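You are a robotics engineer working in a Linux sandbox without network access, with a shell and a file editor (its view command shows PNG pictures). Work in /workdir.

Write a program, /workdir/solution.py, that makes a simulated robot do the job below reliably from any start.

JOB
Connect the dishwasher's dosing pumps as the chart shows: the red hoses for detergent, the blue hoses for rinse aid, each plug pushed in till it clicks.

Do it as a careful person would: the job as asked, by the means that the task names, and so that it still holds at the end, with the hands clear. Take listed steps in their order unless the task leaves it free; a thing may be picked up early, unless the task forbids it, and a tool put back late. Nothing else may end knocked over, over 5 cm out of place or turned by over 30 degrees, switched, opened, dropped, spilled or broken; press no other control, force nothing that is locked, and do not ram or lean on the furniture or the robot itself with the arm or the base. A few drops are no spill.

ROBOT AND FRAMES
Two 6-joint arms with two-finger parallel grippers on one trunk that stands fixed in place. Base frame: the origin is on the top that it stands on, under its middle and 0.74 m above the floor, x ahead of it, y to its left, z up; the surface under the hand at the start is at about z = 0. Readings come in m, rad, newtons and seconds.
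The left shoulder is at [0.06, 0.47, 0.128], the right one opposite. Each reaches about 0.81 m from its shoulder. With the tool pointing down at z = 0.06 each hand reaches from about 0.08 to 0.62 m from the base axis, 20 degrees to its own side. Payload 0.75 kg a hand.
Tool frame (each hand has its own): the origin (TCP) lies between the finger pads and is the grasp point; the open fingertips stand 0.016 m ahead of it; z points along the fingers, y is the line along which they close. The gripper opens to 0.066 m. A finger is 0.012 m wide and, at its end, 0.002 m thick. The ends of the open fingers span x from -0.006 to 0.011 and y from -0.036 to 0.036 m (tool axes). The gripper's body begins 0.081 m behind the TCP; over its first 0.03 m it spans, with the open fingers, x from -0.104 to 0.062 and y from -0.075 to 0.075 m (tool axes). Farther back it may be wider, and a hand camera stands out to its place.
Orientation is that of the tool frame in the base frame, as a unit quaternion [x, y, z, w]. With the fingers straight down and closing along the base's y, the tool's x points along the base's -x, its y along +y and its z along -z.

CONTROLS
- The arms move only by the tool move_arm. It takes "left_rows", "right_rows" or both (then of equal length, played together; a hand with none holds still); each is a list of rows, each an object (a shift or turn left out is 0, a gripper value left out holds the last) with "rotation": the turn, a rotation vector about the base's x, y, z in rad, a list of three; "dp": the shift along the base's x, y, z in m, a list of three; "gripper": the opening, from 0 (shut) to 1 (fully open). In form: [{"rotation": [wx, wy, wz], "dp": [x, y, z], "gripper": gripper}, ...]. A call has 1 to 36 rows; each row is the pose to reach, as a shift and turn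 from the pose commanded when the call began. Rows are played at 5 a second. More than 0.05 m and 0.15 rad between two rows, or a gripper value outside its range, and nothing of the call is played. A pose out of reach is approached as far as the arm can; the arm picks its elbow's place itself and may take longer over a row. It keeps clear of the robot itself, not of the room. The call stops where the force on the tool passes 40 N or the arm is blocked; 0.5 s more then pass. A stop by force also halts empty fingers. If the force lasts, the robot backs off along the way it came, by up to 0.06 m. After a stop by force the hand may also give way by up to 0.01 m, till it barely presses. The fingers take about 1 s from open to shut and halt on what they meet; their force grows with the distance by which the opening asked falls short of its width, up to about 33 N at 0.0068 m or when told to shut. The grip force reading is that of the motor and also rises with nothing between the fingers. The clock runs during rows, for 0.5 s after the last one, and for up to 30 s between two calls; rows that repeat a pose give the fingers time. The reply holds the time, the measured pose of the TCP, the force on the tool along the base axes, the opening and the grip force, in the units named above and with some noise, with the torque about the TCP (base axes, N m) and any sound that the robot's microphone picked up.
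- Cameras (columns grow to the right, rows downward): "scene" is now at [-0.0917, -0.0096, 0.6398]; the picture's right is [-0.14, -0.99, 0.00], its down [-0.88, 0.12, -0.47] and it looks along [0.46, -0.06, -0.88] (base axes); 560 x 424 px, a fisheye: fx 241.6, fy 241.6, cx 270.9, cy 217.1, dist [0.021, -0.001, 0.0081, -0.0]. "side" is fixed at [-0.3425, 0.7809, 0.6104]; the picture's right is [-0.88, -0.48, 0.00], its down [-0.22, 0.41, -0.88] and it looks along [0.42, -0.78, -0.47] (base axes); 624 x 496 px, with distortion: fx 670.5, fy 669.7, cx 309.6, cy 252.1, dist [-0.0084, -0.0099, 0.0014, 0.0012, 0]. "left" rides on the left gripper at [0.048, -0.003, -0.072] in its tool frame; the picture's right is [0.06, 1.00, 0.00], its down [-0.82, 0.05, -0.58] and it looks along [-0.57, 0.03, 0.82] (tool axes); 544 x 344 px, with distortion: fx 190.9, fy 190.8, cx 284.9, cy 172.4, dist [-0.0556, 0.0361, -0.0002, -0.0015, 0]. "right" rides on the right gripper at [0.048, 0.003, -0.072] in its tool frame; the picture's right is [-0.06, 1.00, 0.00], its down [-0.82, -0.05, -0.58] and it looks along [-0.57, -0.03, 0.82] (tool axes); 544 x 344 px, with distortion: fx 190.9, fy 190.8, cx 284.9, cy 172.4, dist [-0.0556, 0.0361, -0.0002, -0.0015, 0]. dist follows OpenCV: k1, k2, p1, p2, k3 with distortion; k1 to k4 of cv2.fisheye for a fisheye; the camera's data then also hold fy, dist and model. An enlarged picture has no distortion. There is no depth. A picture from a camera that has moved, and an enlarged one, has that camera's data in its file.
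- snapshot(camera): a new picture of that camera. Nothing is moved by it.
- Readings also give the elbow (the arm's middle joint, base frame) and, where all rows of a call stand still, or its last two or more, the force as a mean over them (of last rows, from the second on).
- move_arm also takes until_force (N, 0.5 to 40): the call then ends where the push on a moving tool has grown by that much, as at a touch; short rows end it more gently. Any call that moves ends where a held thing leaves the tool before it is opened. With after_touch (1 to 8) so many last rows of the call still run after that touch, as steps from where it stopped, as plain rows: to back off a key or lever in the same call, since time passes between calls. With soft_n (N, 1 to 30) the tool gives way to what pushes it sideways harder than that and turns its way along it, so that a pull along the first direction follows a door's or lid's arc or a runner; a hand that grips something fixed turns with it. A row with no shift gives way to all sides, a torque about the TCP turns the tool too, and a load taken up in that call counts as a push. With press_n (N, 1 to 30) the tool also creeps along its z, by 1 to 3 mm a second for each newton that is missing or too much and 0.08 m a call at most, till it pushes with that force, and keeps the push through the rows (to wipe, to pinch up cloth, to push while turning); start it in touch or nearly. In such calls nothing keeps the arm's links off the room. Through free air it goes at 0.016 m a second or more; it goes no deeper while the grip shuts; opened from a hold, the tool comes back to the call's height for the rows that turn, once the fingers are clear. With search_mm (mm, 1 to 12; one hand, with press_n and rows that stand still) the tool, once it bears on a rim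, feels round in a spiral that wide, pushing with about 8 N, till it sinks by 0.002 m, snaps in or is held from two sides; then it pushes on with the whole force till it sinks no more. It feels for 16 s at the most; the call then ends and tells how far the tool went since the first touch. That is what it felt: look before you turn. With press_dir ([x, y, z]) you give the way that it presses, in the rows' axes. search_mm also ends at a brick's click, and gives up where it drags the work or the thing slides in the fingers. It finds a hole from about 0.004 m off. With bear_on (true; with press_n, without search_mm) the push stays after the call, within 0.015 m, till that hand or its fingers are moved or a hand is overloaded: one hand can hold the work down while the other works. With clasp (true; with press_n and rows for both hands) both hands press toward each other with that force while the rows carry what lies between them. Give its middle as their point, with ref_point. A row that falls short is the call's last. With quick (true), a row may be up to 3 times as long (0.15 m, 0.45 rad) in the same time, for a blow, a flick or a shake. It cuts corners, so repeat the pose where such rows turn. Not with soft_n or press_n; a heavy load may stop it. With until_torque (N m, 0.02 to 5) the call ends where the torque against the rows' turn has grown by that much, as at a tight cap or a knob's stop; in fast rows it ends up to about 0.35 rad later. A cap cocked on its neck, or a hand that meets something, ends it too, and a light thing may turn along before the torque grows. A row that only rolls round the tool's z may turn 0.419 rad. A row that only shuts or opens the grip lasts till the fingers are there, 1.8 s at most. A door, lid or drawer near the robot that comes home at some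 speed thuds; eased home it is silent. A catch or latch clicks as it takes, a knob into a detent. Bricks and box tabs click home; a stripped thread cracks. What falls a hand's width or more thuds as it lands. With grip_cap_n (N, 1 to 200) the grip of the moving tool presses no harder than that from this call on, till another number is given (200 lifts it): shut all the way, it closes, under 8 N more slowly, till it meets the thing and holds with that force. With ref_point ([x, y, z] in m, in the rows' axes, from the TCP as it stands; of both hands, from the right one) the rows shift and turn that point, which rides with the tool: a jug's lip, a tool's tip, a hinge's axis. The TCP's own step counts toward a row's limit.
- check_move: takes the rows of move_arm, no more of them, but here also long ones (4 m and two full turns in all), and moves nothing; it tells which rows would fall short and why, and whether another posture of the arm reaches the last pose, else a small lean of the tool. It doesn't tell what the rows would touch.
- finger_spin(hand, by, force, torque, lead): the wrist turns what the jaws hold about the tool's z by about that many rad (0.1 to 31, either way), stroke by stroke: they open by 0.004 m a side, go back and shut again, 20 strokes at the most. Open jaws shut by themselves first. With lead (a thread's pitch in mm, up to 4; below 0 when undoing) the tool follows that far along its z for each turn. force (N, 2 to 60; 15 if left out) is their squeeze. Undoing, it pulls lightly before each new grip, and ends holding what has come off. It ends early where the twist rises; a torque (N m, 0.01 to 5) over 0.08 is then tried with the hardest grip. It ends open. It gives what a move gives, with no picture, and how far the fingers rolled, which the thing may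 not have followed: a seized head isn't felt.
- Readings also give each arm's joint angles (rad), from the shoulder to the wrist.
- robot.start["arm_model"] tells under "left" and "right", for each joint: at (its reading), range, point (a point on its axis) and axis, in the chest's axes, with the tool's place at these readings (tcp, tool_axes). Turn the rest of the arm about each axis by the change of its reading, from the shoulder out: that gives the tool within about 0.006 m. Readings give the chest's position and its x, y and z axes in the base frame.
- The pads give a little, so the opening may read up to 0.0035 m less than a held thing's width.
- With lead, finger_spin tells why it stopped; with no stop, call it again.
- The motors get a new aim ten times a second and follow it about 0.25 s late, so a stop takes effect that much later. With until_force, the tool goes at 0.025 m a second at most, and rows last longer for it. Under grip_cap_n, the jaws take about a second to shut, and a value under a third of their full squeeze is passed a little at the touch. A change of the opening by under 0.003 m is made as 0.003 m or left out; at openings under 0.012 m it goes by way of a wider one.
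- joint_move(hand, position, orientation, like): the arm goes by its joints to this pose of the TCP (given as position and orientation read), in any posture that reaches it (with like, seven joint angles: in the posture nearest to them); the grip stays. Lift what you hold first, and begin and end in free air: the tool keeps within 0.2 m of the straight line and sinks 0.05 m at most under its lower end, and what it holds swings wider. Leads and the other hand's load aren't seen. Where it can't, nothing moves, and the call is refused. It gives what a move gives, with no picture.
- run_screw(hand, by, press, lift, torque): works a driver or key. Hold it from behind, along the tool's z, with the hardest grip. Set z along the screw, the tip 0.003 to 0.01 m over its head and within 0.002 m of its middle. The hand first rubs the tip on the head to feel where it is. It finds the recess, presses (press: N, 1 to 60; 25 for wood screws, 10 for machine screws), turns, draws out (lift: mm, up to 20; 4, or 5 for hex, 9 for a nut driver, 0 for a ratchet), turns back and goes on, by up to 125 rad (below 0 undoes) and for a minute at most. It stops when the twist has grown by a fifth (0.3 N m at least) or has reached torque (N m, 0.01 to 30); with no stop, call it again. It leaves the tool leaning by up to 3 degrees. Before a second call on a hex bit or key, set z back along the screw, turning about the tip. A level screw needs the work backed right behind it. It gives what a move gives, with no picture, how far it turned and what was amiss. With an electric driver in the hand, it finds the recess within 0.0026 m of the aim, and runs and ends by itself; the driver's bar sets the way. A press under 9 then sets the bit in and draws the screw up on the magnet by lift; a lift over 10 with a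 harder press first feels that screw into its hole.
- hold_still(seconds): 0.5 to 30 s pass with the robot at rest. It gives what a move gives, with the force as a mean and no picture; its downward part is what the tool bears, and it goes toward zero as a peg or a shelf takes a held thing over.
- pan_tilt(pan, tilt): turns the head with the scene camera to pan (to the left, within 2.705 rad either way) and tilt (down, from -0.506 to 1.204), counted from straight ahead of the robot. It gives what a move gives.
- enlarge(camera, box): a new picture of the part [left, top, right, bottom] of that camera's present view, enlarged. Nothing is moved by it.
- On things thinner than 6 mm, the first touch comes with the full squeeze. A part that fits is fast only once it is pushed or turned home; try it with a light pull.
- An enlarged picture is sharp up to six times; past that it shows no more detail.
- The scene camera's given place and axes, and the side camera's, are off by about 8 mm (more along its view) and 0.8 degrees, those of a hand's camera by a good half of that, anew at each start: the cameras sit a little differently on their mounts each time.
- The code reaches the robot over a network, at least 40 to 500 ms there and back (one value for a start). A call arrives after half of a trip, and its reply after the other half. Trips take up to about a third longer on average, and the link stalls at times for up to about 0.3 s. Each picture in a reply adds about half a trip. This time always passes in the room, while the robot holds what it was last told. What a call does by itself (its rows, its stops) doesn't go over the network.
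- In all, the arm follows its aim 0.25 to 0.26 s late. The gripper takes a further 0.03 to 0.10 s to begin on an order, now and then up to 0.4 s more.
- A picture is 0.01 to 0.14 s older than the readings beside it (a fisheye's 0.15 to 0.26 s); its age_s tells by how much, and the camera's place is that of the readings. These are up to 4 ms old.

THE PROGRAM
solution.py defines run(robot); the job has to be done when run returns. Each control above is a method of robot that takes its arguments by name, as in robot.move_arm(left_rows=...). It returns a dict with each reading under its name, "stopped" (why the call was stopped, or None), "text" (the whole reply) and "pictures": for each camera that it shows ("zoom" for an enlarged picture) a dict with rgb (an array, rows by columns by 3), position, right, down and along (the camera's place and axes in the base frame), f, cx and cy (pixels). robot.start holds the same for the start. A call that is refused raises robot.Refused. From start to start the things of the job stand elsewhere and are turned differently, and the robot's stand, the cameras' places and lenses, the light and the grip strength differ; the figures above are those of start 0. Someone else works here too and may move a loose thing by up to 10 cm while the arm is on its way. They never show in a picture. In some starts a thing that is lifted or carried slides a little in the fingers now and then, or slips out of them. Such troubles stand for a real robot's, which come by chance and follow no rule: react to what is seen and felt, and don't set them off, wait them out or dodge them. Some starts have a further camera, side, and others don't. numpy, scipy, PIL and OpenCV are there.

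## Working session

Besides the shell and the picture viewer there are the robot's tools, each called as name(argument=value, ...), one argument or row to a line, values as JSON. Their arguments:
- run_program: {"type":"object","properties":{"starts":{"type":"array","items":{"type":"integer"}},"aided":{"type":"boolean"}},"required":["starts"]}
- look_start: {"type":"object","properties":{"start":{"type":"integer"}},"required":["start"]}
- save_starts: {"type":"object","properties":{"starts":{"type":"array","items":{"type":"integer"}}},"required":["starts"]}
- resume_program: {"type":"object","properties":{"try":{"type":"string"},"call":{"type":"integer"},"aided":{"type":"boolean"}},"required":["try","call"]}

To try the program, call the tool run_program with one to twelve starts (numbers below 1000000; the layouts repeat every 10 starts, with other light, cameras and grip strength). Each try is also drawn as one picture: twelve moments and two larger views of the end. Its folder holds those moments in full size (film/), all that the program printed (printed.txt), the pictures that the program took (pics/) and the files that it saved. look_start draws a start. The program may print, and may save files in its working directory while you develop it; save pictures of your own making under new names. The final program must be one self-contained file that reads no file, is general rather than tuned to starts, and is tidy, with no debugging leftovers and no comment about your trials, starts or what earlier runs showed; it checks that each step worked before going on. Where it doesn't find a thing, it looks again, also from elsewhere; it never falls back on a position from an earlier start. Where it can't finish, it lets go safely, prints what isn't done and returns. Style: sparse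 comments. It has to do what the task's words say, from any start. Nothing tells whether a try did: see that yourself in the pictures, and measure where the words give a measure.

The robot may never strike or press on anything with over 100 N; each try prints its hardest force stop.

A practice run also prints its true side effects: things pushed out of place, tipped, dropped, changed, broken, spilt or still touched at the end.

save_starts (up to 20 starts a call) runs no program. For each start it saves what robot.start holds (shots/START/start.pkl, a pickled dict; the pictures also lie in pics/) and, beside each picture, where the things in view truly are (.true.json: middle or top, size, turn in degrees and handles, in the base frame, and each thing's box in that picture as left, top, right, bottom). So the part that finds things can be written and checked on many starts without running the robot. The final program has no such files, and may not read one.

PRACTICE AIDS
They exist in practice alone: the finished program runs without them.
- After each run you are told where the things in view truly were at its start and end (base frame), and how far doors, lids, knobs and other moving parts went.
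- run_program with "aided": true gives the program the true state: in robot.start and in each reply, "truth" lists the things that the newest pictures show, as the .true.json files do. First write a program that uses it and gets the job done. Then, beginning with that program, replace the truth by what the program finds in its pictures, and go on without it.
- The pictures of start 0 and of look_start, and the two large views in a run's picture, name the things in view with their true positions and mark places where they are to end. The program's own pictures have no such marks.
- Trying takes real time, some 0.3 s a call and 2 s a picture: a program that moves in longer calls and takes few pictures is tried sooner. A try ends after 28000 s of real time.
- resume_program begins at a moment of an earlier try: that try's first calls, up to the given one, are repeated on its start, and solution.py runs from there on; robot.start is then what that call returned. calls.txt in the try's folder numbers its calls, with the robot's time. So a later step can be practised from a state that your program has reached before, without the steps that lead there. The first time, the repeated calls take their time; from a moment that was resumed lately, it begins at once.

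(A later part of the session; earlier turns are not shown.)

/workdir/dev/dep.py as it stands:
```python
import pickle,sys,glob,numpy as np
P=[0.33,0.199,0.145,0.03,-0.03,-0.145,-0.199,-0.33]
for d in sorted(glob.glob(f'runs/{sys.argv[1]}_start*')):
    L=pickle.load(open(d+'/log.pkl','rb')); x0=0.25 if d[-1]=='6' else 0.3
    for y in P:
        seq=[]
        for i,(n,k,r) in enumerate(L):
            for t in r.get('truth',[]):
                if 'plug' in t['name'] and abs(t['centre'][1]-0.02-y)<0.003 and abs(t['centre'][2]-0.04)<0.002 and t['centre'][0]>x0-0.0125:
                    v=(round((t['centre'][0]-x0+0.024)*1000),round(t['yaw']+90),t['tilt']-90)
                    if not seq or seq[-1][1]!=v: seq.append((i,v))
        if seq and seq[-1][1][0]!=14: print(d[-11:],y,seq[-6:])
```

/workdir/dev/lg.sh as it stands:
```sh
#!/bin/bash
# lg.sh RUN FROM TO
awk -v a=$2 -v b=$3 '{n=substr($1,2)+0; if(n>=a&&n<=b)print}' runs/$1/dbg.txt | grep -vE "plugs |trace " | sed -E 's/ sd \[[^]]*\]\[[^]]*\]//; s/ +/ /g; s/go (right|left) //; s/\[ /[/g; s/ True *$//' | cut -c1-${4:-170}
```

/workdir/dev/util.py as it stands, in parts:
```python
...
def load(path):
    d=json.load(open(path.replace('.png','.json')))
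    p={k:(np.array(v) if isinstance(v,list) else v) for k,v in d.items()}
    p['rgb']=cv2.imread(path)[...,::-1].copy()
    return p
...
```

```bash
cd /workdir; cat src/f_job.py
```

```text
GAP = 0.38
ENTERED, LATCHED, FLUSH, SEATED = 0.004, 0.0122, 0.013, 0.014
SIGHT_BIAS, PITCH_BIAS = 0.0003, 0.01
HEAD_BOXES = ([85, 110, 290, 335], [250, 110, 455, 335])
SIDES = {"red": 1, "blue": -1}
Hose = namedtuple("Hose", "colour ends courses port sure")
Task = namedtuple("Task", "cost colour plug mate course port sure")

# Ways to hold, as tilt, roll and twist: the skewed ones reach nearer to the shoulder.
PLUG_HOLDS = np.radians([(35, 0, 0), (31, 0, 0), (42, 0, 0), (33, 10, 0), (33, 10, 12), (33, 15, 20), (40, 10, 12),
                         (35, 0, -15)])
HOSE_HOLDS = np.radians([(35, 0, 0), (17, 0, 0), (0, 0, 0), (25, 10, 15)])
FINGERTIP = np.array([0.0087, 0, 0.0154])
HAND_CORNERS = np.array([[-0.104, 0, -0.081], [-0.03, 0.075, -0.081], [-0.03, -0.075, -0.081], [0.07, 0.04, -0.081],
                         [0.07, -0.04, -0.081], [0.05, 0, -0.2], [0, 0.02, 0.01], [0, -0.02, 0.01]])

# Where to seek a plug, as (limit, spacing) on its six axes.
SEEK_LYING = ([(0.016, 0.002), (0.016, 0.002), 0, 0, 0, (0.15, 0.05)],
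              [(0.016, 0.002), (0.016, 0.002), 0, (0.26, 0.26), (0.24, 0.08), (0.3, 0.06)])
SEEK_HELD = ([0] * 6, [(0.004, 0.001), (0.001, 0.001), (0.002, 0.001), 0, (0.08, 0.04), 0],
             [(0.012, 0.0015), (0.001, 0.001), (0.005, 0.001), (0.2, 0.2), (0.3, 0.06), 0])
SEEK_IN_PORT = ([(0.009, 0.0015), (0.004, 0.001), (0.002, 0.002), (0.39, 0.13), (0.1, 0.1), 0],)


def grasp(tilt, roll, twist, below):
    """The hand's pose in the frame of what it takes, its lower fingertip so far below the middle."""
    axes = turn(twist * Z) @ turn(roll * X) @ facing(0, tilt)
    return pose(np.array([-0.008, 0, 0.012 * abs(roll) - below]) - axes @ FINGERTIP, axes)


def clears_rig(tool):
    x, y, z = apply(tool, HAND_CORNERS).T
    return not ((x > 0.002) & (abs(y) < 0.39) & (z < 0.152)).any()


def seated(y, depth=SEATED):
    return pose([depth - PLUG_HALF, y, PORT_Z])


def entering(y, depth, lean, pitch=0.0):
    """A plug's pose with its tip at this depth on a port's axis."""
    tip = pose([depth, y, PORT_Z + SIGHT_BIAS], turn((PITCH_BIAS + pitch) * Y) @ turn(lean * X))
    return tip @ pose(-PLUG_HALF * X)


def links(colour):
    ports = [y for _, y in CHART[colour]]
    return ports[:2], ports[2:]


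def loop(a, b):
    """Roughly where a hose comes to lie between two ports."""
    angles = np.linspace(0, np.pi, 40)
    depth = np.sqrt((HOSE_LENGTH / 2.2)**2 - ((a - b) / 2)**2)
    return np.column_stack([-0.034 - depth * np.sin(angles)**0.7, (a + b) / 2 + (a - b) / 2 * np.cos(angles)])


def bends_left(course):
    steps = np.diff(course @ [1, 1j])
    return np.angle(steps[1:] / steps[:-1]).sum() > 0


def nearness(places, place, width):
    return np.exp(-((np.reshape(places, (-1, 2)) - place)**2).sum(1).min(initial=1) / width**2)


class Job:
    def __init__(self, robot):
        self.robot = robot
        self.hands = {"red": Hand(robot, "left"), "blue": Hand(robot, "right")}
        self.filled, self.latched = set(), set()
        self.snags = []

    def park(self, hand):
        home = pose([0.2, hand.arm.hinges[0, 1], 0.3], facing(0, 0.3))
        for _ in range(3):
            over = moved(hand.pose, max(0, 0.14 - hand.pose[2, 3]) * np.array([-0.2, 0, 1]))
            if hand.go(over, inverse(hand.rig) @ home, within=0.03):
                break

    def head_pictures(self):
        return [Picture(self.robot.enlarge(camera="scene", box=box)["pictures"]["zoom"]) for box in HEAD_BOXES]

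    def find_rig(self):
        for pan, tilt in ((0, 1.15), (0.1, 1.08), (-0.1, 1.2)):
            self.robot.pan_tilt(pan=pan, tilt=tilt)
            whole = Picture(self.robot.snapshot(camera="scene")["pictures"]["scene"])
            fit = find_rig_from_head(whole, self.head_pictures())
            if fit.share > 0.4:
                self.head_view, rig, along = fit.view, whole.camera @ fit.view, whole.camera[:3, 2]
                for hand in self.hands.values():
                    hand.rig = pose(rig[:3, 3] - along * rig[2, 3] / along[2], turn(heading(rig) * Z))
                return True
        return False

    def line_up(self, colour):
        """Sets a hand's readings right by sights of its own fingers and of its pump."""
        hand, pump = self.hands[colour], np.array([0, np.mean([y for _, y in CHART[colour][1:3]]), 0.065])

        def fingers(aside):
            over = pose([-0.15, pump[1] + aside, 0.2], facing(0, -0.2))
            return hand.go(over, moved(over, -0.11 * Z), gripper=1) and hand.find_fingers()

        def sight(back, aside, doubt):
            hand.go(pose([-back, pump[1] + aside, 0.03 + 0.8 * back], facing(0, 0.6)), within=0.008)
            return hand.find_rig([hand.shoot(), hand.shoot(pump, 0.6)], RIG_EDGES, pump, doubt)

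        found = (any(fingers(aside) for aside in (0, 0.04, -0.04, 0.08))
                 and any(sight(0.11, aside, 0.02) and sight(0.06, 0, 0.003) for aside in (0, 0.02, -0.02)))
        self.park(hand)
        return found

    def plan_from_hand(self, colour):
        hand = self.hands[colour]
        hand.go(pose([-0.16, SIDES[colour] * 0.18, 0.34], facing(0, 0)), gripper=0, within=0.005)
        closer = [hand.shoot(np.array([-0.13, SIDES[colour] * y, 0]), 0.5) for y in (0.06, 0.3)]
        plan = Plan([hand.shoot()] + closer, hand.view)
        self.park(hand)
        return plan

    def hoses(self, plan, colour):
        """The unfinished hoses; a hose's port is the one that its first end sits in, if any."""
        begun = [y for link in links(colour) for y in link if self.filled & set(link) == {y}]
        count = sum(not set(link) <= self.filled for link in links(colour))
        if not count:
            return []
        ends = [(1, seated(y)) for y in begun] + plan.plugs(colour, 2 * count - len(begun) + 3)
        return [Hose(colour, (ends[i][1], ends[j][1]), courses, begun[i] if i < len(begun) else None, sure or not begun)
                for (i, j), (*courses, sure) in plan.pairs(colour, ends, count).items() if j >= len(begun)]

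    def tasks(self, plan, colours):
        """What could be done next, the most promising first."""
        hoses = [hose for colour in colours for hose in self.hoses(plan, colour)]
        loops = [loop(*link) for colour in COLOURS for link in links(colour) if set(link) <= self.filled]
        tasks = []
        for hose in hoses:
            hand, others = self.hands[hose.colour], [other for other in hoses if other is not hose]
            lying = np.concatenate([np.zeros((0, 2))] + loops + [other.courses[0] for other in others])
            shoulder = apply(inverse(hand.rig), hand.arm.hinges[0])[:2]
            for link in links(hose.colour):
                if hose.port in link:
                    port = link[1 - link.index(hose.port)]
                    tasks.append(Task(-3, hose.colour, *hose.ends[::-1], hose.courses[1], port, hose.sure))
                if hose.port is not None or self.filled & set(link):
                    continue
                covers = sum(nearness(loop(*link), end[:2, 3], 0.03) for other in others for end in other.ends)
                astray = abs(np.mean(link) - np.mean([end[1, 3] for end in hose.ends]))
                for end, mate, course in zip(hose.ends, hose.ends[::-1], hose.courses):
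                    port = max(link) if bends_left(course) else min(link)
                    carry, spread = seated(port)[:2, 3] - end[:2, 3], unit(mate[:2, 3] - end[:2, 3])
                    swung = mate[:2, 3] + 0.4 * carry + 0.045 * spread
                    cramped = np.clip((0.21 - np.linalg.norm(swung - shoulder)) / 0.03, 0, 1)
                    cost = 0.2 * covers + 5 * astray + 0.3 * nearness(lying, swung, 0.03) + 0.3 * cramped
                    tasks.append(Task(cost, hose.colour, end, mate, course, port, hose.sure))
        tasks.sort(key=lambda task: task.cost + 2 * plan.crowding(task.plug) + 0.1 * self.snagged(task.plug)**2)
        return [task for task in tasks if self.snagged(task.plug) < 6]

    def snagged(self, plug):
        """How often a plug has given trouble where it lies."""
        return sum(np.linalg.norm(place - plug[:2, 3]) < 0.025 for place in self.snags)

    def overhung(self, thing, back=0.055):
        """Whether a connected plug or its hose stands over something that lies on the top."""
        return thing[0, 3] > -back and any(abs(thing[1, 3] - y) < 0.025 for y in self.filled)

    def hold_for(self, colour, thing, ways=PLUG_HOLDS, below=0.0058):
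        hand = self.hands[colour]
        if thing[2, 3] < PORT_Z / 2 and self.overhung(thing):
            return None
        for tilt, roll, twist in ways * [1, SIDES[colour], SIDES[colour]]:
            hold = grasp(tilt, roll, twist, below)
            if clears_rig(thing @ hold) and hand.reaches(*self.descent(hand, thing @ hold), thing @ hold):
                return hold
        return None

    def descent(self, hand, goal):
        over = moved(goal, (0.12 - goal[2, 3]) * Z)
        return moved(hand.pose, difference(over, hand.pose) / 2), over, moved(goal, 0.03 * Z)

    def step(self, plan, tasks):
        """Connects one plug, or else draws the most promising one to where it can be taken."""
        for task in (task for task in tasks if task.cost < tasks[0].cost + 0.25):
            snags = self.snagged(task.plug)
            clear = snags % 2 == 1 if plan.crowding(task.plug) > 0.12 else snags % 3 < 2
            hold = self.hold_for(task.colour, task.plug) if clear and task.sure else None
            if hold is not None:
                break
        else:
            task = tasks[0]
        hand = self.hands[task.colour]
        if hold is None:
            self.draw_clear(plan, task)
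        elif self.pick(plan, task, hold):
            self.connect(plan, task)
        if task.port not in self.filled:
            self.snags.append(task.plug[:2, 3])
        self.let_go(hand)
        self.park(hand)

    def connect(self, plan, task):
        hand = self.hands[task.colour]
        taken = hand.pose
        if plan.cover(task.plug, (-20, 35), (11, 24)) + plan.cover(task.plug, (16, 35), (0, 11)) > 0.05:
            hand.go(moved(hand.pose, apply(task.plug, [-0.035, 0, 0.003]) - task.plug[:3, 3]), pace=0.01)
        if self.insert(task.colour, task.port):
            self.filled.add(task.port)
            self.latched.add(task.port)
        elif hand.depth > ENTERED:
            self.let_go(hand)
            self.secure(task.colour, task.port)
        elif hand.arm.width > 0.01:
            self.put_back(hand, taken)

    def free_spot(self, plan, task):
        """A place clear of the hoses and within reach, near to where the hose's own bend would lay the plug."""
        hand, plug = self.hands[task.colour], task.plug[:3, 3]
        rest = apply(task.mate, np.sign(apply(inverse(task.mate), plug)[1]) * HOSE_SPREAD * Y)
        spots = np.mgrid[-0.18:-0.055:0.01, plug[1] - 0.15:plug[1] + 0.15:0.01, 0:1].reshape(3, -1).T
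        clearance = plan.clearance(np.vstack([apply(task.plug, 0.012 * X)[:2], task.course[:24]]))
        room = np.min([plan.at(clearance, spots + x * X) for x in (-0.03, -0.01, 0.01, 0.03)], 0)
        shoulder, trunk = apply(inverse(hand.rig), [hand.arm.hinges[0], np.zeros(3)])

        def apart(place):
            return np.linalg.norm(spots[:, :2] - place[:2], axis=1)

        shortfalls = [0.035 - room, 0.24 - apart(shoulder), 0.17 - apart(trunk), 0.04 - apart(plug),
                      apart(task.course[-1]) - 0.7 * HOSE_LENGTH]
        return spots[np.argmin(0.5 * apart(plug) + apart(rest) + 7 * np.clip(shortfalls, 0, None).sum(0))]

    def draw_clear(self, plan, task):
        """Takes the hose close behind a plug that can't be taken, and draws the plug to a free spot."""
        hand, course, plug = self.hands[task.colour], task.course, task.plug[:3, 3] * [1, 1, 0]
        for i in range(3, len(course) // 2, 2):
            ahead = unit(course[i - 2] - course[i + 2])
            yaw = (np.arctan2(ahead[1], ahead[0]) + np.pi / 2) % np.pi - np.pi / 2
            part = pose([*course[i], 0], turn(yaw * Z))
            clear = plan.cover(part, (-16, 16), (7, 18)) < 0.03 and not self.overhung(part, 0.11)
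            hold = self.hold_for(task.colour, part, HOSE_HOLDS, 0.002) if clear else None
            if hold is not None:
                break
        else:
            return
        goal = part @ hold
        if not (hand.go(*self.descent(hand, goal), gripper=0.45, within=0.004) and hand.land(goal, 0.002)):
            return
        hand.arm.grip(0)
        if 0.002 < hand.arm.width < 0.01:
            grip, hemmed = hand.pose, plan.crowding(task.plug) > 0.05 or plug[0] > -0.04
            back = 0.03 * hemmed * np.append(-ahead, 0)
            swing = np.clip(-heading(task.plug), -0.6, 0.6) * (i < 12) * Z
            goal = nudge(np.append(self.free_spot(plan, task) - plug, swing), plug) @ grip
            hand.go(moved(grip, back + 0.008 * Z), moved(goal, 0.015 * Z), moved(goal, 0.002 * Z), pace=0.012)

    def pick(self, plan, task, hold):
        """Takes a plug that lies on the top, or else hangs above it by its hose."""
        hand = self.hands[task.colour]
        for height in (PLUG_Z, 0.035, 0.021):
            guess = pose(plan.in_line(task.plug[:3, 3], height), task.plug[:3, :3])
            if not hand.go(*self.descent(hand, guess @ hold), gripper=GAP + 0.2 * abs(hold[0, 1]), within=0.004):
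                break
            plug = hand.find_plug(task.colour, guess, SEEK_LYING)
            if plug is not None:
                return self.close_on(task.colour, plug, hold)
        return False

    def close_on(self, colour, plug, hold):
        hand = self.hands[colour]
        if not hand.go(moved(plug @ hold, 0.006 * Z), within=0.002):
            return False
        plug = hand.find_plug(colour, plug, SEEK_LYING)
        if plug is None or not hand.land(plug @ hold, 0.0012):
            return False
        hand.arm.grip(0)
        held = inverse(hand.pose) @ plug
        axis = unit(held[:3, 0] * [1, 0, 1])
        hand.held = pose(held[:3, 3] * [1, 0, 1], np.column_stack([axis, Y, np.cross(axis, Y)]))
        return self.check_grip(colour)

    def check_grip(self, colour):
        """Measures how the plug sits in the fingers, and tells whether it can be pushed home so."""
        hand = self.hands[colour]
        plug = hand.find_plug(colour, hand.plug, SEEK_HELD) if 0.012 < hand.arm.width < 0.0165 else None
        if plug is None:
            return False
        hand.held = inverse(hand.pose) @ plug
        return 0.48 < np.arcsin(hand.held[2, 0]) < 0.9 and apply(inverse(hand.held), FINGERTIP)[0] < -0.001

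    def insert(self, colour, y):
        hand, aside = self.hands[colour], np.zeros(3)

        def at(depth, pitch=0.0):
            return moved(entering(y, depth, lean, pitch), aside) @ inverse(hand.held)

        def sight(doubt):
            return self.check_grip(colour) and hand.find_port(y, doubt)

        start = hand.pose
        for lean in np.sign(y) * np.radians([0, 10, 20, 30, 40]):
            lifted = moved(start, [min(0, at(-0.024)[0, 3] - start[0, 3]), 0, 0.06])
            way = lifted, moved(at(-0.024), 0.03 * Z), at(-0.024)
            if hand.reaches(*way):
                break
        hand.go(*way, within=0.004, pace=0.02)
        if hand.arm.stopped or not sight(0.004):
            return False
        for attempt in range(8):
            aside = 0.0008 * (attempt > 1) * turn(2.4 * attempt * X) @ Z
            hand.go(at(-0.014), within=0.0015)
            if not sight(0.0015):
                return False
            hand.go(at(-0.003), within=0.0007)
            if self.push(hand, at):
                return True
            if hand.depth > LATCHED:
                return False
        hand.go(at(-0.014))
        return False

    def push(self, hand, at):
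        """Pushes along the port's axis till it clicks: harder while the plug sticks, and at last rocking it."""
        force, rock, hand.arm.clicked = 0, 0, False
        for _ in range(25):
            before = hand.depth
            hand.press(at(before + 0.0015, rock), force)
            if hand.depth - before < 0.0008:
                force += 4 if hand.depth > ENTERED and force < 18 else 2
                rock = 0 if force < 20 else -0.035 if rock > 0 else 0.035
            if hand.arm.clicked or hand.arm.stopped or force > (26 if hand.depth > ENTERED else 12):
                break
        if not hand.arm.clicked:
            hand.press(at(hand.depth + 0.0003), 6)
        if hand.arm.clicked:
            # The push stays on till the fingers open, so that they can't draw the plug back.
            for force in (14, 17, 10):
                hand.press(at(hand.depth + 0.0003), force)
        return hand.arm.clicked

    def secure(self, colour, y):
        """Looks at a port from close by, and pushes home a plug that stands out of it."""
        hand, heard, pushed = self.hands[colour], y in self.latched, False
        hold = self.hold_for(colour, seated(y), PLUG_HOLDS[[0, 3, 5]] * [1, 1, 0], 0.005)
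        for _ in range(0 if hold is None else 4):
            near = seated(y, 0.006) @ hold
            hand.go(moved(near, 0.05 * Z - 0.01 * X), moved(near, 0.022 * Z - 0.01 * X), gripper=1, within=0.003)
            picture = hand.find_port(y, 0.004)
            if picture is None:
                continue
            mouth = picture.pixels(apply(hand.view, ring_edges(np.array([0, y, PORT_Z]), 0.002, X, 12)[:, 0]))
            if tint(sample(picture.smooth, mouth), colour).mean() < 0.3:
                self.filled.discard(y)
                self.latched.discard(y)
                break
            plug = hand.find_plug(colour, seated(y, 0.008), SEEK_IN_PORT)
            if plug is None:
                continue
            self.filled.add(y)
            # Seen from behind and above, a plug that seems higher than its port lies deeper.
            if apply(plug, PLUG_HALF * X)[0] + plug[2, 3] - PORT_Z > (LATCHED if heard and pushed else FLUSH):
                self.latched.add(y)
                break
            self.latched.discard(y)
            hand.arm.grip(GAP)
            if self.close_on(colour, plug, hold):
                lean, pushed = turn_vector(hand.plug[:3, :3])[0], True
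                heard |= self.push(hand, lambda depth, pitch=0.0: entering(y, depth, lean, pitch) @ inverse(hand.held))
            self.let_go(hand)

    def let_go(self, hand):
        if hand.arm.width < 0.9 * GAP * 0.066:
            hand.arm.grip(GAP)
            hand.go(moved(hand.pose, 0.01 * Z - 0.025 * hand.pose[:3, 2]), pace=0.015)
        hand.held = None

    def put_back(self, hand, taken):
        back = moved(hand.pose, min(0, -0.015 - hand.depth) * X)
        if hand.go(back, moved(taken, 0.04 * Z), moved(taken, 0.008 * Z), pace=0.015):
            hand.land(moved(taken, 0.002 * Z), 0.003)

    def inspect(self, ports):
        for colour, hand in self.hands.items():
            own = [y for _, y in CHART[colour] if y in ports]
            for y in own:
                self.secure(colour, y)
                hand.go(moved(hand.pose, 0.03 * Z))
            if own:
                self.park(hand)

    def missing(self):
        return [f"{colour} {name}" for colour in CHART for name, y in CHART[colour] if y not in self.latched]

    def work(self):
        """Does the job, and gives what is left undone."""
        for hand in self.hands.values():
            self.park(hand)
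        if not (self.find_rig() and all(self.line_up(colour) for colour in COLOURS)):
            return "nothing is connected, the pumps could not be made out"
        idle = 0
        for _ in range(80):
            plan = Plan(self.head_pictures(), self.head_view)
            self.inspect([y for y in self.filled if not plan.shows_plug(y)])
            tasks = self.tasks(plan, COLOURS)
            for colour in COLOURS:
                if not tasks and any(y not in self.filled for _, y in CHART[colour]):
                    plan = self.plan_from_hand(colour)
                    tasks = self.tasks(plan, [colour])
            if tasks:
                self.step(plan, tasks)
                continue
            self.inspect(PORTS)
            idle, self.snags = idle + 1, []
            if not self.missing() or idle > 2:
                break
        else:
            self.inspect(PORTS)
        if self.missing():
            return "no plug is home in " + ", ".join(self.missing())
        plan = Plan(self.head_pictures(), self.head_view)
        for colour in COLOURS:
            pairs = plan.pairs(colour, [(1, seated(y)) for _, y in CHART[colour]], 2)
            if any(sure and pair not in ((0, 1), (2, 3)) for pair, (_, _, sure) in pairs.items()):
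                return f"the {colour} hoses don't seem to run as the chart shows"
        return None


def run(robot):
    job = Job(robot)
    try:
        undone = job.work()
    except robot.Refused as refusal:
        undone = f"a call was refused ({refusal}); open ports: " + ", ".join(job.missing())
        for hand in job.hands.values():
            job.let_go(hand)
            job.park(hand)
    print("Not done: " + undone if undone else "All eight plugs are clicked in as the chart shows.")
```

```bash
cd /workdir; cat src/c_arm.py src/d_hand.py
```

```text
def difference(a, b):
    return np.append(a[:3, 3] - b[:3, 3], turn_vector(a[:3, :3] @ b[:3, :3].T))


def moved(frame, step):
    step = np.append(step, np.zeros(3))
    return pose(frame[:3, 3] + step[:3], turn(step[3:6]) @ frame[:3, :3])


def between(a, b, shift, angle):
    """Even steps from a to b, none longer than shift and angle."""
    whole = difference(b, a)
    count = int(max(np.linalg.norm(whole[:3]) / shift, np.linalg.norm(whole[3:]) / angle)) + 1
    return [moved(a, whole * (i + 1) / count) for i in range(count)]


class Arm:
    """One arm. Its joints are soft and stick, so each aim leads its joint by the width of that play."""

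    JOINTS = [0, 1, 3, 4, 5, 6]
    STIFFNESS = np.array([150, 300, 250, 80, 70, 10])
    MOST_SAG = np.array([0.012, 0.012, 0.015, 0.04, 0.04, 0.04])

    def __init__(self, robot, side):
        self.robot, self.side = robot, side
        model = robot.start["arm_model"][side]
        chest = np.array(robot.start["chest position"])
        self.rest = np.array(model["at"])[self.JOINTS]
        self.hinges = np.array(model["point"])[self.JOINTS] + chest
        self.axes = unit(np.array(model["axis"])[self.JOINTS])
        self.rest_tcp = np.array(model["tcp"]) + chest
        self.clicked = False
        self.read(robot.start)
        self.aim, self.sag = self.tool, np.zeros(6)

    def read(self, reply):
        self.tool = pose(reply[self.side + "_position"],
                         Rotation.from_quat(reply[self.side + "_orientation"]).as_matrix())
        self.joints = np.array(reply[self.side + "_joint angles"])[self.JOINTS]
        self.width = reply[self.side + "_width"]
        self.force = np.array(reply[self.side + "_wrist_force"])
        self.stopped = reply.get("stopped")
        self.clicked |= "snap" in str(reply.get("heard", ""))

    def jacobian(self, joints):
        frame, axes, hinges = np.eye(4), [], []
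        for axis, hinge, angle in zip(self.axes, self.hinges, joints - self.rest):
            axes.append(frame[:3, :3] @ axis)
            hinges.append(apply(frame, hinge))
            frame = frame @ nudge(np.append(np.zeros(3), axis * angle), hinge)
        return np.vstack([np.cross(axes, apply(frame, self.rest_tcp) - np.array(hinges)).T, np.transpose(axes)])

    def play(self, tool):
        reach = np.linalg.norm(tool[:2, 3] - self.hinges[0, :2])
        return np.array([0.0025, 0.003 + 0.028 * reach, 0.007, 0.002, 0.003, 0.001])

    def rows(self, aims):
        steps = [difference(aim, self.aim) for aim in aims]
        return [{"dp": step[:3].tolist(), "rotation": step[3:].tolist()} for step in steps]

    def send(self, aims, gripper=None):
        aims = [aim for a, b in zip([self.aim] + aims, aims) for aim in between(a, b, 0.048, 0.145)]
        for first in range(0, len(aims), 36):
            rows = self.rows(aims[first:first + 36])
            if gripper is not None:
                rows[0]["gripper"] = gripper
            reply = self.robot.move_arm(**{self.side + "_rows": rows})
            self.read(reply)
            self.aim = moved(self.tool, self.sag) if "out of reach" in reply["text"] else aims[first:first + 36][-1]
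            if self.stopped:
                self.aim, self.sag = self.tool, np.zeros(6)
                break

    def reaches(self, goals):
        return "short" not in self.robot.check_move(**{self.side + "_rows": self.rows(goals)})["text"]

    def go(self, goals, gripper=None, pace=0.03):
        place, joints, aims = self.tool, self.joints, []
        for goal in goals:
            for step in between(place, goal, pace, 0.1):
                change = np.linalg.lstsq(self.jacobian(joints), difference(step, place), rcond=0.005)[0]
                place, joints = step, joints + change
                way = np.sign(change) * (abs(change) > 0.0008)
                aims.append(moved(place, self.sag + self.jacobian(joints) @ (way * self.play(place))))
        before = self.joints
        self.send(aims + aims[-1:], gripper)
        if not self.stopped:
            jacobian, play = self.jacobian(self.joints), self.play(self.tool)
            lead, sag = np.linalg.solve(jacobian, np.column_stack([difference(self.aim, self.tool), self.sag])).T
            went = (abs(self.joints - before) > 0.001) & (way != 0)
            sag = jacobian @ np.where(went, lead - way * play, np.clip(sag, lead - play, lead + play))
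            self.sag = np.clip(sag, -self.MOST_SAG, self.MOST_SAG)

    def press(self, goal, force, point):
        """A short step, with the lead that each joint needs for a force at a point on top."""
        jacobian = self.jacobian(self.joints)
        change = np.linalg.lstsq(jacobian, difference(goal, self.tool), rcond=0.005)[0]
        wrench = np.append(force, np.cross(point - self.tool[:3, 3], force))
        lead = np.clip(change / 0.001, -1, 1) * self.play(goal) + jacobian.T @ wrench / self.STIFFNESS
        step = difference(moved(goal, self.sag + jacobian @ lead), self.aim)
        self.send([moved(self.aim, step * share) for share in (0.5, 1, 1)])

    def grip(self, opening):
        self.send([self.aim] * 2, opening)


def facing(yaw, tilt):
    """The axes of a hand that points down, leant forward by tilt and turned by yaw."""
    return turn(yaw * Z) @ turn(-tilt * Y) @ np.diag([-1.0, 1, -1])


def heading(frame):
    return np.arctan2(frame[1, 0], frame[0, 0])


class Hand:
    """An arm with its camera. Poses are in the rig's frame, and sights of the rig correct the readings."""

    def __init__(self, robot, side):
        self.robot, self.side, self.arm = robot, side, Arm(robot, side)
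        self.lens = Picture(robot.start["pictures"][side])
        self.mount = inverse(self.arm.tool) @ self.lens.camera
        self.tool_view = inverse(self.mount)
        self.rig, self.error = np.eye(4), np.zeros(6)
        self.held = None

    @property
    def pose(self):
        return moved(inverse(self.rig) @ self.arm.tool, self.error)

    @property
    def view(self):
        return self.tool_view @ inverse(self.pose)

    @property
    def plug(self):
        return self.pose @ self.held

    @property
    def depth(self):
        """How far the held plug's tip lies beyond the ports' faces."""
        return apply(self.plug, PLUG_HALF * X)[0]

    def reading(self, goal):
        return self.rig @ moved(goal, -self.error)

    def reaches(self, *goals):
        """Whether the arm can pass through the goals, with some room to spare at the last."""
        goals = [self.reading(goal) for goal in goals]
        spare = 0.005 * unit((self.arm.hinges[0] - goals[-1][:3, 3]) * [1, 1, 0]) - 0.004 * Z
        return self.arm.reaches(goals + [moved(goals[-1], spare)])

    def go(self, *goals, gripper=None, within=np.inf, pace=0.03):
        """Passes through the goals, and tells whether it got to the last."""
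        for _ in range(4):
            self.arm.go([self.reading(goal) for goal in goals], gripper, pace)
            goals, gripper = goals[-1:], None
            miss = np.linalg.norm(difference(goals[0], self.pose)[:3])
            if miss < within or self.arm.stopped:
                break
        return not self.arm.stopped and miss < within + 0.003

    def land(self, goal, within):
        """Comes down to a goal, or to just over the top if the fingers meet that first."""
        sag, idle = self.arm.sag, max(self.arm.force[2], 7)
        for _ in range(4):
            if not self.go(goal):
                return False
            if self.arm.force[2] > idle + 5:
                self.arm.sag, goal = sag, moved(goal, (self.pose[2, 3] + 0.0008 - goal[2, 3]) * Z)
            elif np.linalg.norm(difference(goal, self.pose)[:3]) < within:
                break
        return np.linalg.norm(difference(goal, self.pose)[:3]) < within + 0.003

    def press(self, goal, force):
        self.arm.press(self.reading(goal), force * self.rig[:3, 0], apply(self.arm.tool @ self.held, 0.02 * X))

    def shoot(self, around=None, half=0.5):
        """A picture from the hand, whole or enlarged around a place."""
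        if around is None:
            picture = Picture(self.robot.snapshot(camera=self.side)["pictures"][self.side])
        else:
            half = half * np.array([1, 0.63]) * self.lens.focal
            middle = np.clip(self.lens.pixels(apply(self.view, around)), half, self.lens.size - half)
            box = [int(v) for v in (*(middle - half), *(middle + half))]
            picture = Picture(self.robot.enlarge(camera=self.side, box=box)["pictures"]["zoom"])
        self.arm.tool = picture.camera @ inverse(self.mount)
        return picture

    def fingers(self):
        return [apply(self.tool_view, outline) for outline in finger_outlines(self.arm.width)]

    def find_fingers(self):
        pictures = [self.shoot(), self.shoot(self.pose[:3, 3], 0.45)]
        edges, lens = finger_edges(self.arm.width), np.array([0.0476, self.mount[1, 3], -0.071])
        view = inverse(pose(lens, self.mount[:3, :3]))
        start = search_view(pictures[0], edges, view, lens, step_grid(*[(0.012, 0.002)] * 3, 0, 0, 0), 2)
        fit = fit_view(pictures, lambda _: edges, view, lens, [0.004] * 3 + [0.006] * 3, [0.03, 0.015, 0.006],
                       start=start)
        if fit.share > 0.7:
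            self.tool_view = fit.view
        return fit.share > 0.7

    def find_rig(self, pictures, edges, around, doubt):
        """Fits the rig's edges near a point on it, and corrects the hand's pose by that."""
        view, tcp, outlines = self.view, self.pose[:3, 3], self.fingers()
        if self.held is not None:
            outlines += [plug_outline(self.tool_view @ self.held), apply(self.tool_view @ self.held, HANGING_HOSE)]
        hidden, far = behind(outlines), 0.08 - tcp[0]
        edges = edges[abs(edges[:, 0, 1] - tcp[1]) < 1.3 * far]
        reaches, start = [0.015, 0.01, 0.007, 0.005, 0.003], None
        if doubt > 0.005:
            near = edges[abs(edges[:, 0, 1] - around[1]) < 0.06][::2]
            shifts = step_grid((0.04, 0.01), (0.06, 0.003), (0.04, 0.003), 0, 0, 0)
            turns = step_grid((0.008, 0.004), (0.003, 0.003), (0.003, 0.003), (0.12, 0.02), (0.1, 0.05), (0.15, 0.03))
            for some, steps in ((near, shifts), (edges[::3], turns)):
                view = view @ nudge(search_view(pictures[0], some, view, around, steps, 2, hidden), around)
            reaches = [0.03, 0.03, 0.02, 0.02, 0.015] + reaches
        else:
            along = (doubt / 2, doubt / 4) if self.held is None else (2 * doubt, doubt / 2)
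            steps = step_grid(along, *[(2 * doubt, min(0.01 * far, doubt / 3))] * 2, 0, 0, 0)
            start = search_view(pictures[0], edges, view, tcp, steps, 1.3, hidden)
        fit = fit_view(pictures, lambda _: edges, view, tcp, [doubt] * 3 + [3 * doubt] * 3, reaches, hidden, start)
        found = fit.share > 0.4 and fit.count > 25
        if found:
            self.error = difference(inverse(fit.view) @ self.tool_view, inverse(self.rig) @ self.arm.tool)
        return found

    def find_port(self, y, doubt):
        """Corrects the hand's pose by a sight of a port; gives the picture, or None."""
        port, edges = np.array([0, y, PORT_Z]), face_edges(y)
        if self.held is None:
            edges = edges[np.linalg.norm(edges[:, 0] - port, axis=1) > 0.006]
        picture = self.shoot(port + 0.018 * Z, 0.6)
        return picture if self.find_rig([picture], edges, port, doubt) else None

    def find_plug(self, colour, guess, searches):
        """The pose of a plug near a guess, or None; the searches are tried in turn."""
        view, origin, fits = self.view @ guess, np.zeros(3), []
        picture = self.shoot(guess[:3, 3], 0.45 if self.held is None else 0.3)
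        hidden = behind(self.fingers(), 0) if self.held is None else None
        for search in searches:
            spread = np.maximum([limits[0] / 2 if limits else 0 for limits in search], [0.003] * 3 + [0.05] * 3)
            start = search_view(picture, plug_edges(view, colour)[::2], view, origin, step_grid(*search),
                                0.0045 * picture.focal[0], hidden, 0.1)
            fits.append(fit_view([picture], lambda v: plug_edges(v, colour), view, origin, spread,
                                 [0.025, 0.025, 0.015, 0.015, 0.01, 0.005, 0.005], hidden, start))
            if fits[-1].share > 0.7:
                break
        fit = max(fits, key=lambda fit: fit.count)
        return inverse(self.view) @ fit.view if fit.share > 0.42 and fit.count > 100 else None
```

```bash
cd /workdir; dev/lg.sh 029_start73 470 500; grep -n -i "stop" runs/029_start73/calls.txt | head; ls runs/029_start73
```

```text
[470] [-107.7 -495.8 300. ] miss [1. 3. 0.3] F [-6. 2.6 -12.1]
[472] TASKS []
[473] reaches True [-19.7 330. 52.6][0. 
[473] HOLD [0. -35. 0.]
[475] [-37.7 330. 74.6] miss [0.3 0.6 -1.2] F [4.3 -0.7 -11.8]
[476] rig True [7.3 4. 2.6 -31.3 -13.8 54.7] (share 0.61 n 67) 
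[477] plug [-11.7 330.2 40.6][-0.2 0.1 -0.2]truth [0.29, 0.35, 0.04] 0.0 91 (share 0.53 n 166)
[479] [-21.3 330.2 59.2] miss [0.1 0.1 1.8] F [-2.2 -1. 7.7]
[480] plug [-10.3 330.5 40.5][-0.3 -0.3 0.1]truth [0.29, 0.35, 0.04] 0.0 91 (share 0.29 n 90)
[481] [-20. 330.5 53.1] miss [-0.3 -0.6 0.3] F [-1.8 -2.1 7.1]
[483] plug [-10.3 330.8 40.6][0.1 -0.5 0.8]truth [0.29, 0.35, 0.04] 1.0 91 (share 0.18 n 59)
[483] grip True 0.0137 [-8.5 -0.2 -6.2] [0.7 -0.1 0.6] 0.18
[484] press 0 [14.2 0.9 1.1] T[14. -0. 0.] 0 1 E[0.2 0.6 1.2] [-16.1 5.5 6.5] 
[485] press 4 [14.2 0.9 0.6] T[14. -0. -1.] 0 2 E[0.2 0.5 1.8] [-28.3 8.6 10.7] 
[486] press 8 [14.4 0.7 0.2] T[14. -0. -1.] 0 2 E[0.4 0.2 1.4] [-29.6 12.5 13.3] 
[487] press 12 [14.4 0.8 -0. ] T[14. -0. -1.] 0 3 E[0.4 0.3 1.2] [-3.2 0.3 5.3] stopped in row 3 (left hand): the force on the tool passed its limit at 40 N (the readings
[488] press 6 [14.5 0.7 0.1] T[14. -0. -1.] -1 3 E[0.5 0.5 1.5] [-3.9 -8.6 0.2] 
[488] PUSH False
[490] [-31.6 331.3 83.9] miss [-0. 0.5 -2.7] F [4.3 -0.9 -10.8] True tip [2.4 1.8 29.5]
[491] [-37.7 330. 74.6] miss [0.3 1. 0.8] F [0. 0.4 8. ]
[492] rig True [7.6 3.9 2.9 -32. -5.9 54.9] (share 0.61 n 68) 
[493] plug [-11.6 330.2 40.1][-0.6 -0.9 -0. ]truth [0.29, 0.35, 0.039] -1.0 92 (share 0.58 n 183)
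[493] SECURE 0.33
[494] [-37.5 331. 104.9] miss [-0.4 -0.2 -0.3] F [3.7 -1.1 -11.2]
[495] reaches True [-19.7 199. 52.6][0. 
[495] HOLD [0. -35. 0.]
[496] [-37.7 199. 74.6] miss [1. 0.4 -1.2] F [-1.3 -0.6 4.8]
[497] rig True [8.2 2.1 3.6 -40.8 -7.2 55.8] (share 0.78 n 105) 
[498] plug [-10.6 199.1 40.5][-0.2 0.4 -0. ]truth [0.29, 0.219, 0.04] 0.0 91 (share 0.90 n 282)
[498] SECURE 0.199
[499] [-36.7 197.9 102.8] miss [0.5 0. -2.5] F [0.3 -0.8 -11. ]
[500] reaches True [-19.7 145. 52.6][0. 
[500] HOLD [0. -35. 0.]
calls.txt
dbg.txt
film
film.png
log.pkl
ov_006.jpg
ov_009.jpg
ov_012.jpg
ov_015.jpg
ov_019.jpg
ov_022.jpg
ov_025.jpg
ov_032.jpg
ov_035.jpg
ov_039.jpg
ov_043.jpg
ov_044.jpg
ov_049.jpg
ov_050.jpg
ov_080.jpg
ov_082.jpg
ov_085.jpg
ov_098.jpg
ov_100.jpg
ov_105.jpg
ov_108.jpg
ov_109.jpg
ov_113.jpg
ov_114.jpg
ov_142.jpg
ov_144.jpg
ov_147.jpg
ov_160.jpg
ov_162.jpg
ov_165.jpg
ov_168.jpg
ov_169.jpg
ov_171.jpg
ov_172.jpg
ov_196.jpg
ov_198.jpg
ov_201.jpg
ov_213.jpg
ov_215.jpg
ov_218.jpg
ov_221.jpg
ov_222.jpg
ov_225.jpg
ov_226.jpg
ov_253.jpg
ov_256.jpg
ov_259.jpg
ov_272.jpg
ov_275.jpg
ov_279.jpg
ov_283.jpg
ov_284.jpg
ov_287.jpg
ov_288.jpg
ov_316.jpg
ov_318.jpg
ov_322.jpg
ov_325.jpg
ov_326.jpg
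ov_329.jpg
ov_330.jpg
ov_355.jpg
ov_357.jpg
ov_360.jpg
ov_373.jpg
ov_376.jpg
ov_379.jpg
ov_392.jpg
ov_394.jpg
ov_398.jpg
ov_401.jpg
ov_402.jpg
ov_404.jpg
ov_405.jpg
ov_434.jpg
ov_437.jpg
ov_441.jpg
ov_444.jpg
ov_445.jpg
ov_447.jpg
ov_448.jpg
ov_476.jpg
ov_477.jpg
ov_480.jpg
ov_483.jpg
ov_492.jpg
ov_493.jpg
ov_497.jpg
ov_498.jpg
ov_502.jpg
ov_503.jpg
ov_507.jpg
ov_508.jpg
ov_513.jpg
ov_514.jpg
ov_519.jpg
ov_520.jpg
ov_525.jpg
ov_526.jpg
ov_531.jpg
ov_532.jpg
pics
plan_028.jpg
plan_076.jpg
plan_094.jpg
plan_139.jpg
plan_156.jpg
plan_193.jpg
plan_210.jpg
plan_249.jpg
plan_268.jpg
plan_313.jpg
plan_351.jpg
plan_369.jpg
plan_388.jpg
plan_430.jpg
plan_472.jpg
printed.txt
solution.py
```

```bash
cd /workdir; python3 - <<'E'
import pickle,re,glob
import numpy as np
L=pickle.load(open('runs/029_start73/log.pkl','rb'))
print(type(L),len(L))
for i,e in enumerate(L):
    s=str(e)
    if 'passed its limit' in s or 'blocked' in s: print(i,s[:200], re.findall(r'stopped in row[^;]*',s)[:1])
mx=[]
for f in sorted(glob.glob('runs/02[789]_*/dbg.txt')):
    cur=[]
    for l in open(f):
        m=re.match(r'\[(\d+)\]\s+press (\d+) \[[^\]]*\] (T\[[^\]]*\] \S+ \S+ E\[[^\]]*\] )?\[\s*(\S+)',l)
        if m: cur.append((int(m[2]),float(m[4]),'snap' in l))
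        elif 'PUSH' in l and cur:
            k=[i for i,c in enumerate(cur) if c[2]]
            if k: mx.append((min([c[1] for c in cur[:k[0]]] or [0]),cur[k[0]][0],min(c[1] for c in cur[k[0]:])))
            cur=[]
mx=np.array(mx); print(len(mx)); print(np.percentile(mx,[0,1,5,25,50,75,95,100],axis=0))
E
dev/lg.sh 029_start73 193 210
```

```text
<class 'list'> 537
200 ('move_arm', {'left_rows': [{'dp': [0.0, 0.0, 0.0], 'rotation': [0.0, 0.0, 0.0], 'gripper': 0}, {'dp': [0.0, 0.0, 0.0], 'rotation': [0.0, 0.0, 0.0]}]}, {'stopped': 'stopped in row 1 (left hand): the f ['stopped in row 1 (left hand): the force on the tool passed its limit at 51 N (the readings are from after the stop)']
487 ('move_arm', {'left_rows': [{'dp': [0.0010507244422688355, -0.00026239474238060057, 0.0008269594601915675], 'rotation': [-0.0008253346416689995, -0.0028773591058929887, 2.654127775611194e-05]}, {'dp': ['stopped in row 3 (left hand): the force on the tool passed its limit at 40 N (the readings are from after the stop)']
193
[[-39.6    10.    -36.4  ]
 [-32.224  10.    -31.992]
 [-25.84   12.    -25.9  ]
 [-22.1    16.    -22.2  ]
 [-20.2    18.    -20.4  ]
 [-18.7    20.    -18.6  ]
 [-16.22   20.8   -15.94 ]
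 [-13.8    22.    -13.   ]]
[193] TASKS [(-3.0, 0.0, 'r', '[-47. 308.]', 0.33, True), (0.32, 0.0, 'b', '[-82. -210.]', -0.199, True), (0.32, 0.0, 'b', '[-47. -147.]', -0.03, True), (0.45, 0.0, 'b', 
[194] reaches True [-55.9 304.1 19.2][-30. 
[194] HOLD [0. -35. 0.]
[195] [-55.9 304.1 49.2] miss [-0.5 0.9 0.7] F [1.7 -1. 6.9]
[196] plug [-53.3 304.6 7.4][-5.5 0.6 22.7]truth [0.249, 0.325, 0.008] 23.0 90 (share 0.80 n 278)
[197] [-62.4 301.9 25.4] miss [-0.3 -0.6 0.7] F [0.6 -2.3 7.6]
[198] plug [-51.8 305.1 7.6][-5.5 -0.3 22.6]truth [0.249, 0.325, 0.008] 23.0 90 (share 0.78 n 243)
[199] [-61. 302.4 19.5] miss [-0.3 0.5 0.7] F [-1.9 -1.9 10.7]
[201] plug [-51.7 308.2 7.6][-5.1 -0. 23.7]truth [0.249, 0.329, 0.008] 24.0 90 (share 0.63 n 199)
[201] grip True 0.0137 [-9.1 -0.2 -6.4] [-0.3 0.5 1.6] 0.63
[201] PICK True [-47. 308. 7.4][0. 0. 24.] 0.33
[202] reaches True [-58.8 329.8 51.8][2. 
[203] [-58.8 329.8 51.8] miss [-2.4 0.6 -1. ] F [-2.4 -1.5 7.2] True tip [-26.5 0.8 -1.2]
[203] grip False 0.0166 [-9.1 -0.2 -6.4] [-0.3 0.5 1.6] 0.63
[203] INSERT False
[204] [-61.8 304.6 26.9] miss [1.9 2.1 0.8] F [-0.4 -1.6 7.7] True tip [-27.9 -9.8 -23.6]
[205] [-61.8 304.6 20.9] miss [-0.7 0.4 -0.8] F [0.9 1.8 5.8] True tip [-30.6 -11.9 -31.9]
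[207] [-76.3 300.2 50.4] miss [1.1 -0.6 -1.4] F [3. 0.3 -11.3] True tip [-43.1 -17.3 -3. ]
[208] [-103. 444.2 300. ] miss [-0.7 -3.3 3. ] F [-5.5 -1.6 -11.2]
[210] TASKS [(-3.0, 0.0, 'r', '[-46. 311.]', 0.33, True), (0.32, 0.0, 'b', '[-82. -210.]', -0.199, True), (0.32, 0.0, 'b', '[-47. -147.]', -0.03, True), (0.45, 0.0, 'b', 
```

```bash
cd /workdir; for s in 65 85; do echo == $s; awk '/TASKS \[\]/{f=1} f' runs/029_start$s/dbg.txt | grep -E "plug \[|press|SECURE|PUSH" | grep -B8 -A0 -E "PUSH" | sed -E 's/ +/ /g' | cut -c1-130 | head -50; done; python3 dev/dep.py 029
```

```text
== 65
[542] press 16 [8.4 2.4 1.8] T[14. -0. 0.] 180 0 E[-5.6 2.2 2. ] [-18. 1.9 3.8] 
[543] press 20 [9.4 1.8 1.4] T[14. -0. 0.] 180 -1 E[-4.6 1.7 2.3] [-23.2 0.3 -5.6] 
[544] press 20 [9.4 1.7 1.4] T[14. -0. 0.] 180 -1 E[-4.6 1.6 2.4] [-22.1 14.6 -2.6] 
[545] press 22 [8.7 2.8 2.3] T[14. -0. 0.] 179 1 E[-5.3 2.7 1.9] [-26.5 2.8 9.7] 
[546] press 24 [10.2 1.6 1.2] T[14. -0. 0.] 180 -1 E[-3.8 1.6 2.2] [-26.1 2.2 -6.4] 
[547] press 24 [10.1 1.6 1.1] T[14. -0. 0.] 180 -1 E[-3.9 1.6 2.2] [-27.8 9.5 -2.6] 
[548] press 26 [9.8 2.6 2.4] T[14. -0. 0.] 179 0 E[-4.2 2.6 2. ] [-30.5 1.1 10.5] 
[549] press 6 [10.7 2.8 2.2] T[14. -0. 0.] 181 -1 E[-3.3 2.4 2.3] [-3.7 8.4 -4.6] 
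[549] PUSH False
--
[568] press 16 [8.2 2.4 1.4] T[14. -0. 0.] 180 0 E[-5.8 2.1 1.6] [-17.3 1.6 4. ] 
[569] press 20 [9. 1.6 0.9] T[14. -0. 0.] 180 -1 E[-4.9 1.4 1.9] [-21. 6.7 -7.3] 
[570] press 20 [9. 1.5 0.8] T[14. -0. 0.] 180 -1 E[-5. 1.4 1.8] [-17.7 16.2 -5.3] 
[571] press 22 [7.9 2.6 2.1] T[14. -0. 0.] 180 0 E[-6.1 2.4 1.6] [-22.8 7.6 6.5] 
[572] press 24 [9.9 1.3 1.1] T[14. -0. 0.] 180 -1 E[-4.1 1.3 2.1] [-24.7 6.5 -7.9] 
[573] press 24 [9.8 1.3 1.1] T[14. -0. 0.] 181 -1 E[-4.2 1.1 2.1] [-24.2 12.1 -3.5] 
[574] press 26 [9. 2. 2.4] T[14. -0. 0.] 180 0 E[-5. 2.1 1.9] [-28.6 4.6 10.3] 
[575] press 6 [9.5 2.6 2.1] T[14. -0. 0.] 181 -1 E[-4.5 2.3 2.1] [-0.7 17. 0.4] 
[575] PUSH False
--
[593] press 16 [7.3 2.3 1.1] T[14. -0. 0.] 180 0 E[-6.7 2. 1.3] [-14.8 4.3 -2.2] 
[594] press 20 [8.2 1.5 0.4] T[14. -0. 0.] 180 -1 E[-5.8 1.5 1.5] [-23.4 -1.5 -6.7] 
[595] press 20 [8.1 1.5 0.3] T[14. -0. 0.] 180 -1 E[-5.9 1.5 1.5] [-21.1 17.1 -1.6] 
[596] press 22 [7.2 2.5 1.8] T[14. -0. 0.] 180 0 E[-6.8 2.4 1.3] [-23.1 5.9 7.5] 
[597] press 24 [9. 1.5 0.3] T[14. -0. 0.] 180 -1 E[-5. 1.4 1.3] [-24.9 6.1 -8.3] 
[598] press 24 [8.9 1.5 0.4] T[14. -0. 0.] 180 -1 E[-5.1 1.5 1.4] [-25.4 18.2 -1.3] 
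[599] press 26 [8.1 2.7 1.6] T[14. -0. 0.] 180 0 E[-5.9 2.7 1.2] [-27.8 5.7 7.9] 
[600] press 6 [8.8 2.3 1.4] T[14. -0. 0.] 181 -1 E[-5.2 1.9 1.6] [-1.7 14.1 -6.2] 
[600] PUSH False
== 85
[514] press 12 [12.1 0.3 -0.3] T[14. -0. 0.] 179 1 E[-1.9 0.5 0. ] [-12.1 12.2 -0.7] 
[515] press 16 [12.2 0.2 -0.3] T[14. -0. 0.] 180 1 E[-1.8 0.3 0.1] [-21.4 -10.6 -2.2] 
[516] press 20 [12.8 -0.4 -0.1] T[14. -0. 0.] 179 -1 E[-1.2 0. 1.1] [-25.5 -8. -4.6] 
[517] press 22 [11.6 1. 0.2] T[14. -0. -1.] 178 2 E[-2.4 1.4 0.9] [-27.9 -2.5 12.9] 
[518] press 24 [12.9 -0.1 -0.3] T[14. -0. 0.] 179 -1 E[-1. 0.2 0.7] [-28.1 -2.4 -5.8] 
[519] press 24 [12.8 -0.2 -0.3] T[14. -0. 0.] 179 -1 E[-1.1 0.1 0.7] [-27.8 10.9 0.1] 
[520] press 26 [11.8 0.7 0.4] T[14. -0. 0.] 178 1 E[-2.2 1.1 0.2] [-30.9 0.9 12.3] 
[521] press 6 [12.5 1. 0.3] T[14. -0. 0.] 180 0 E[-1.5 0.9 0.4] [-2.5 7.3 -4.3] 
[521] PUSH False
029_start95 0.145 [(213, (13, 0, -2)), (214, (14, -1, 0)), (218, (14, -2, 0)), (239, (14, -1, 0)), (264, (13, -1, 0))]
```

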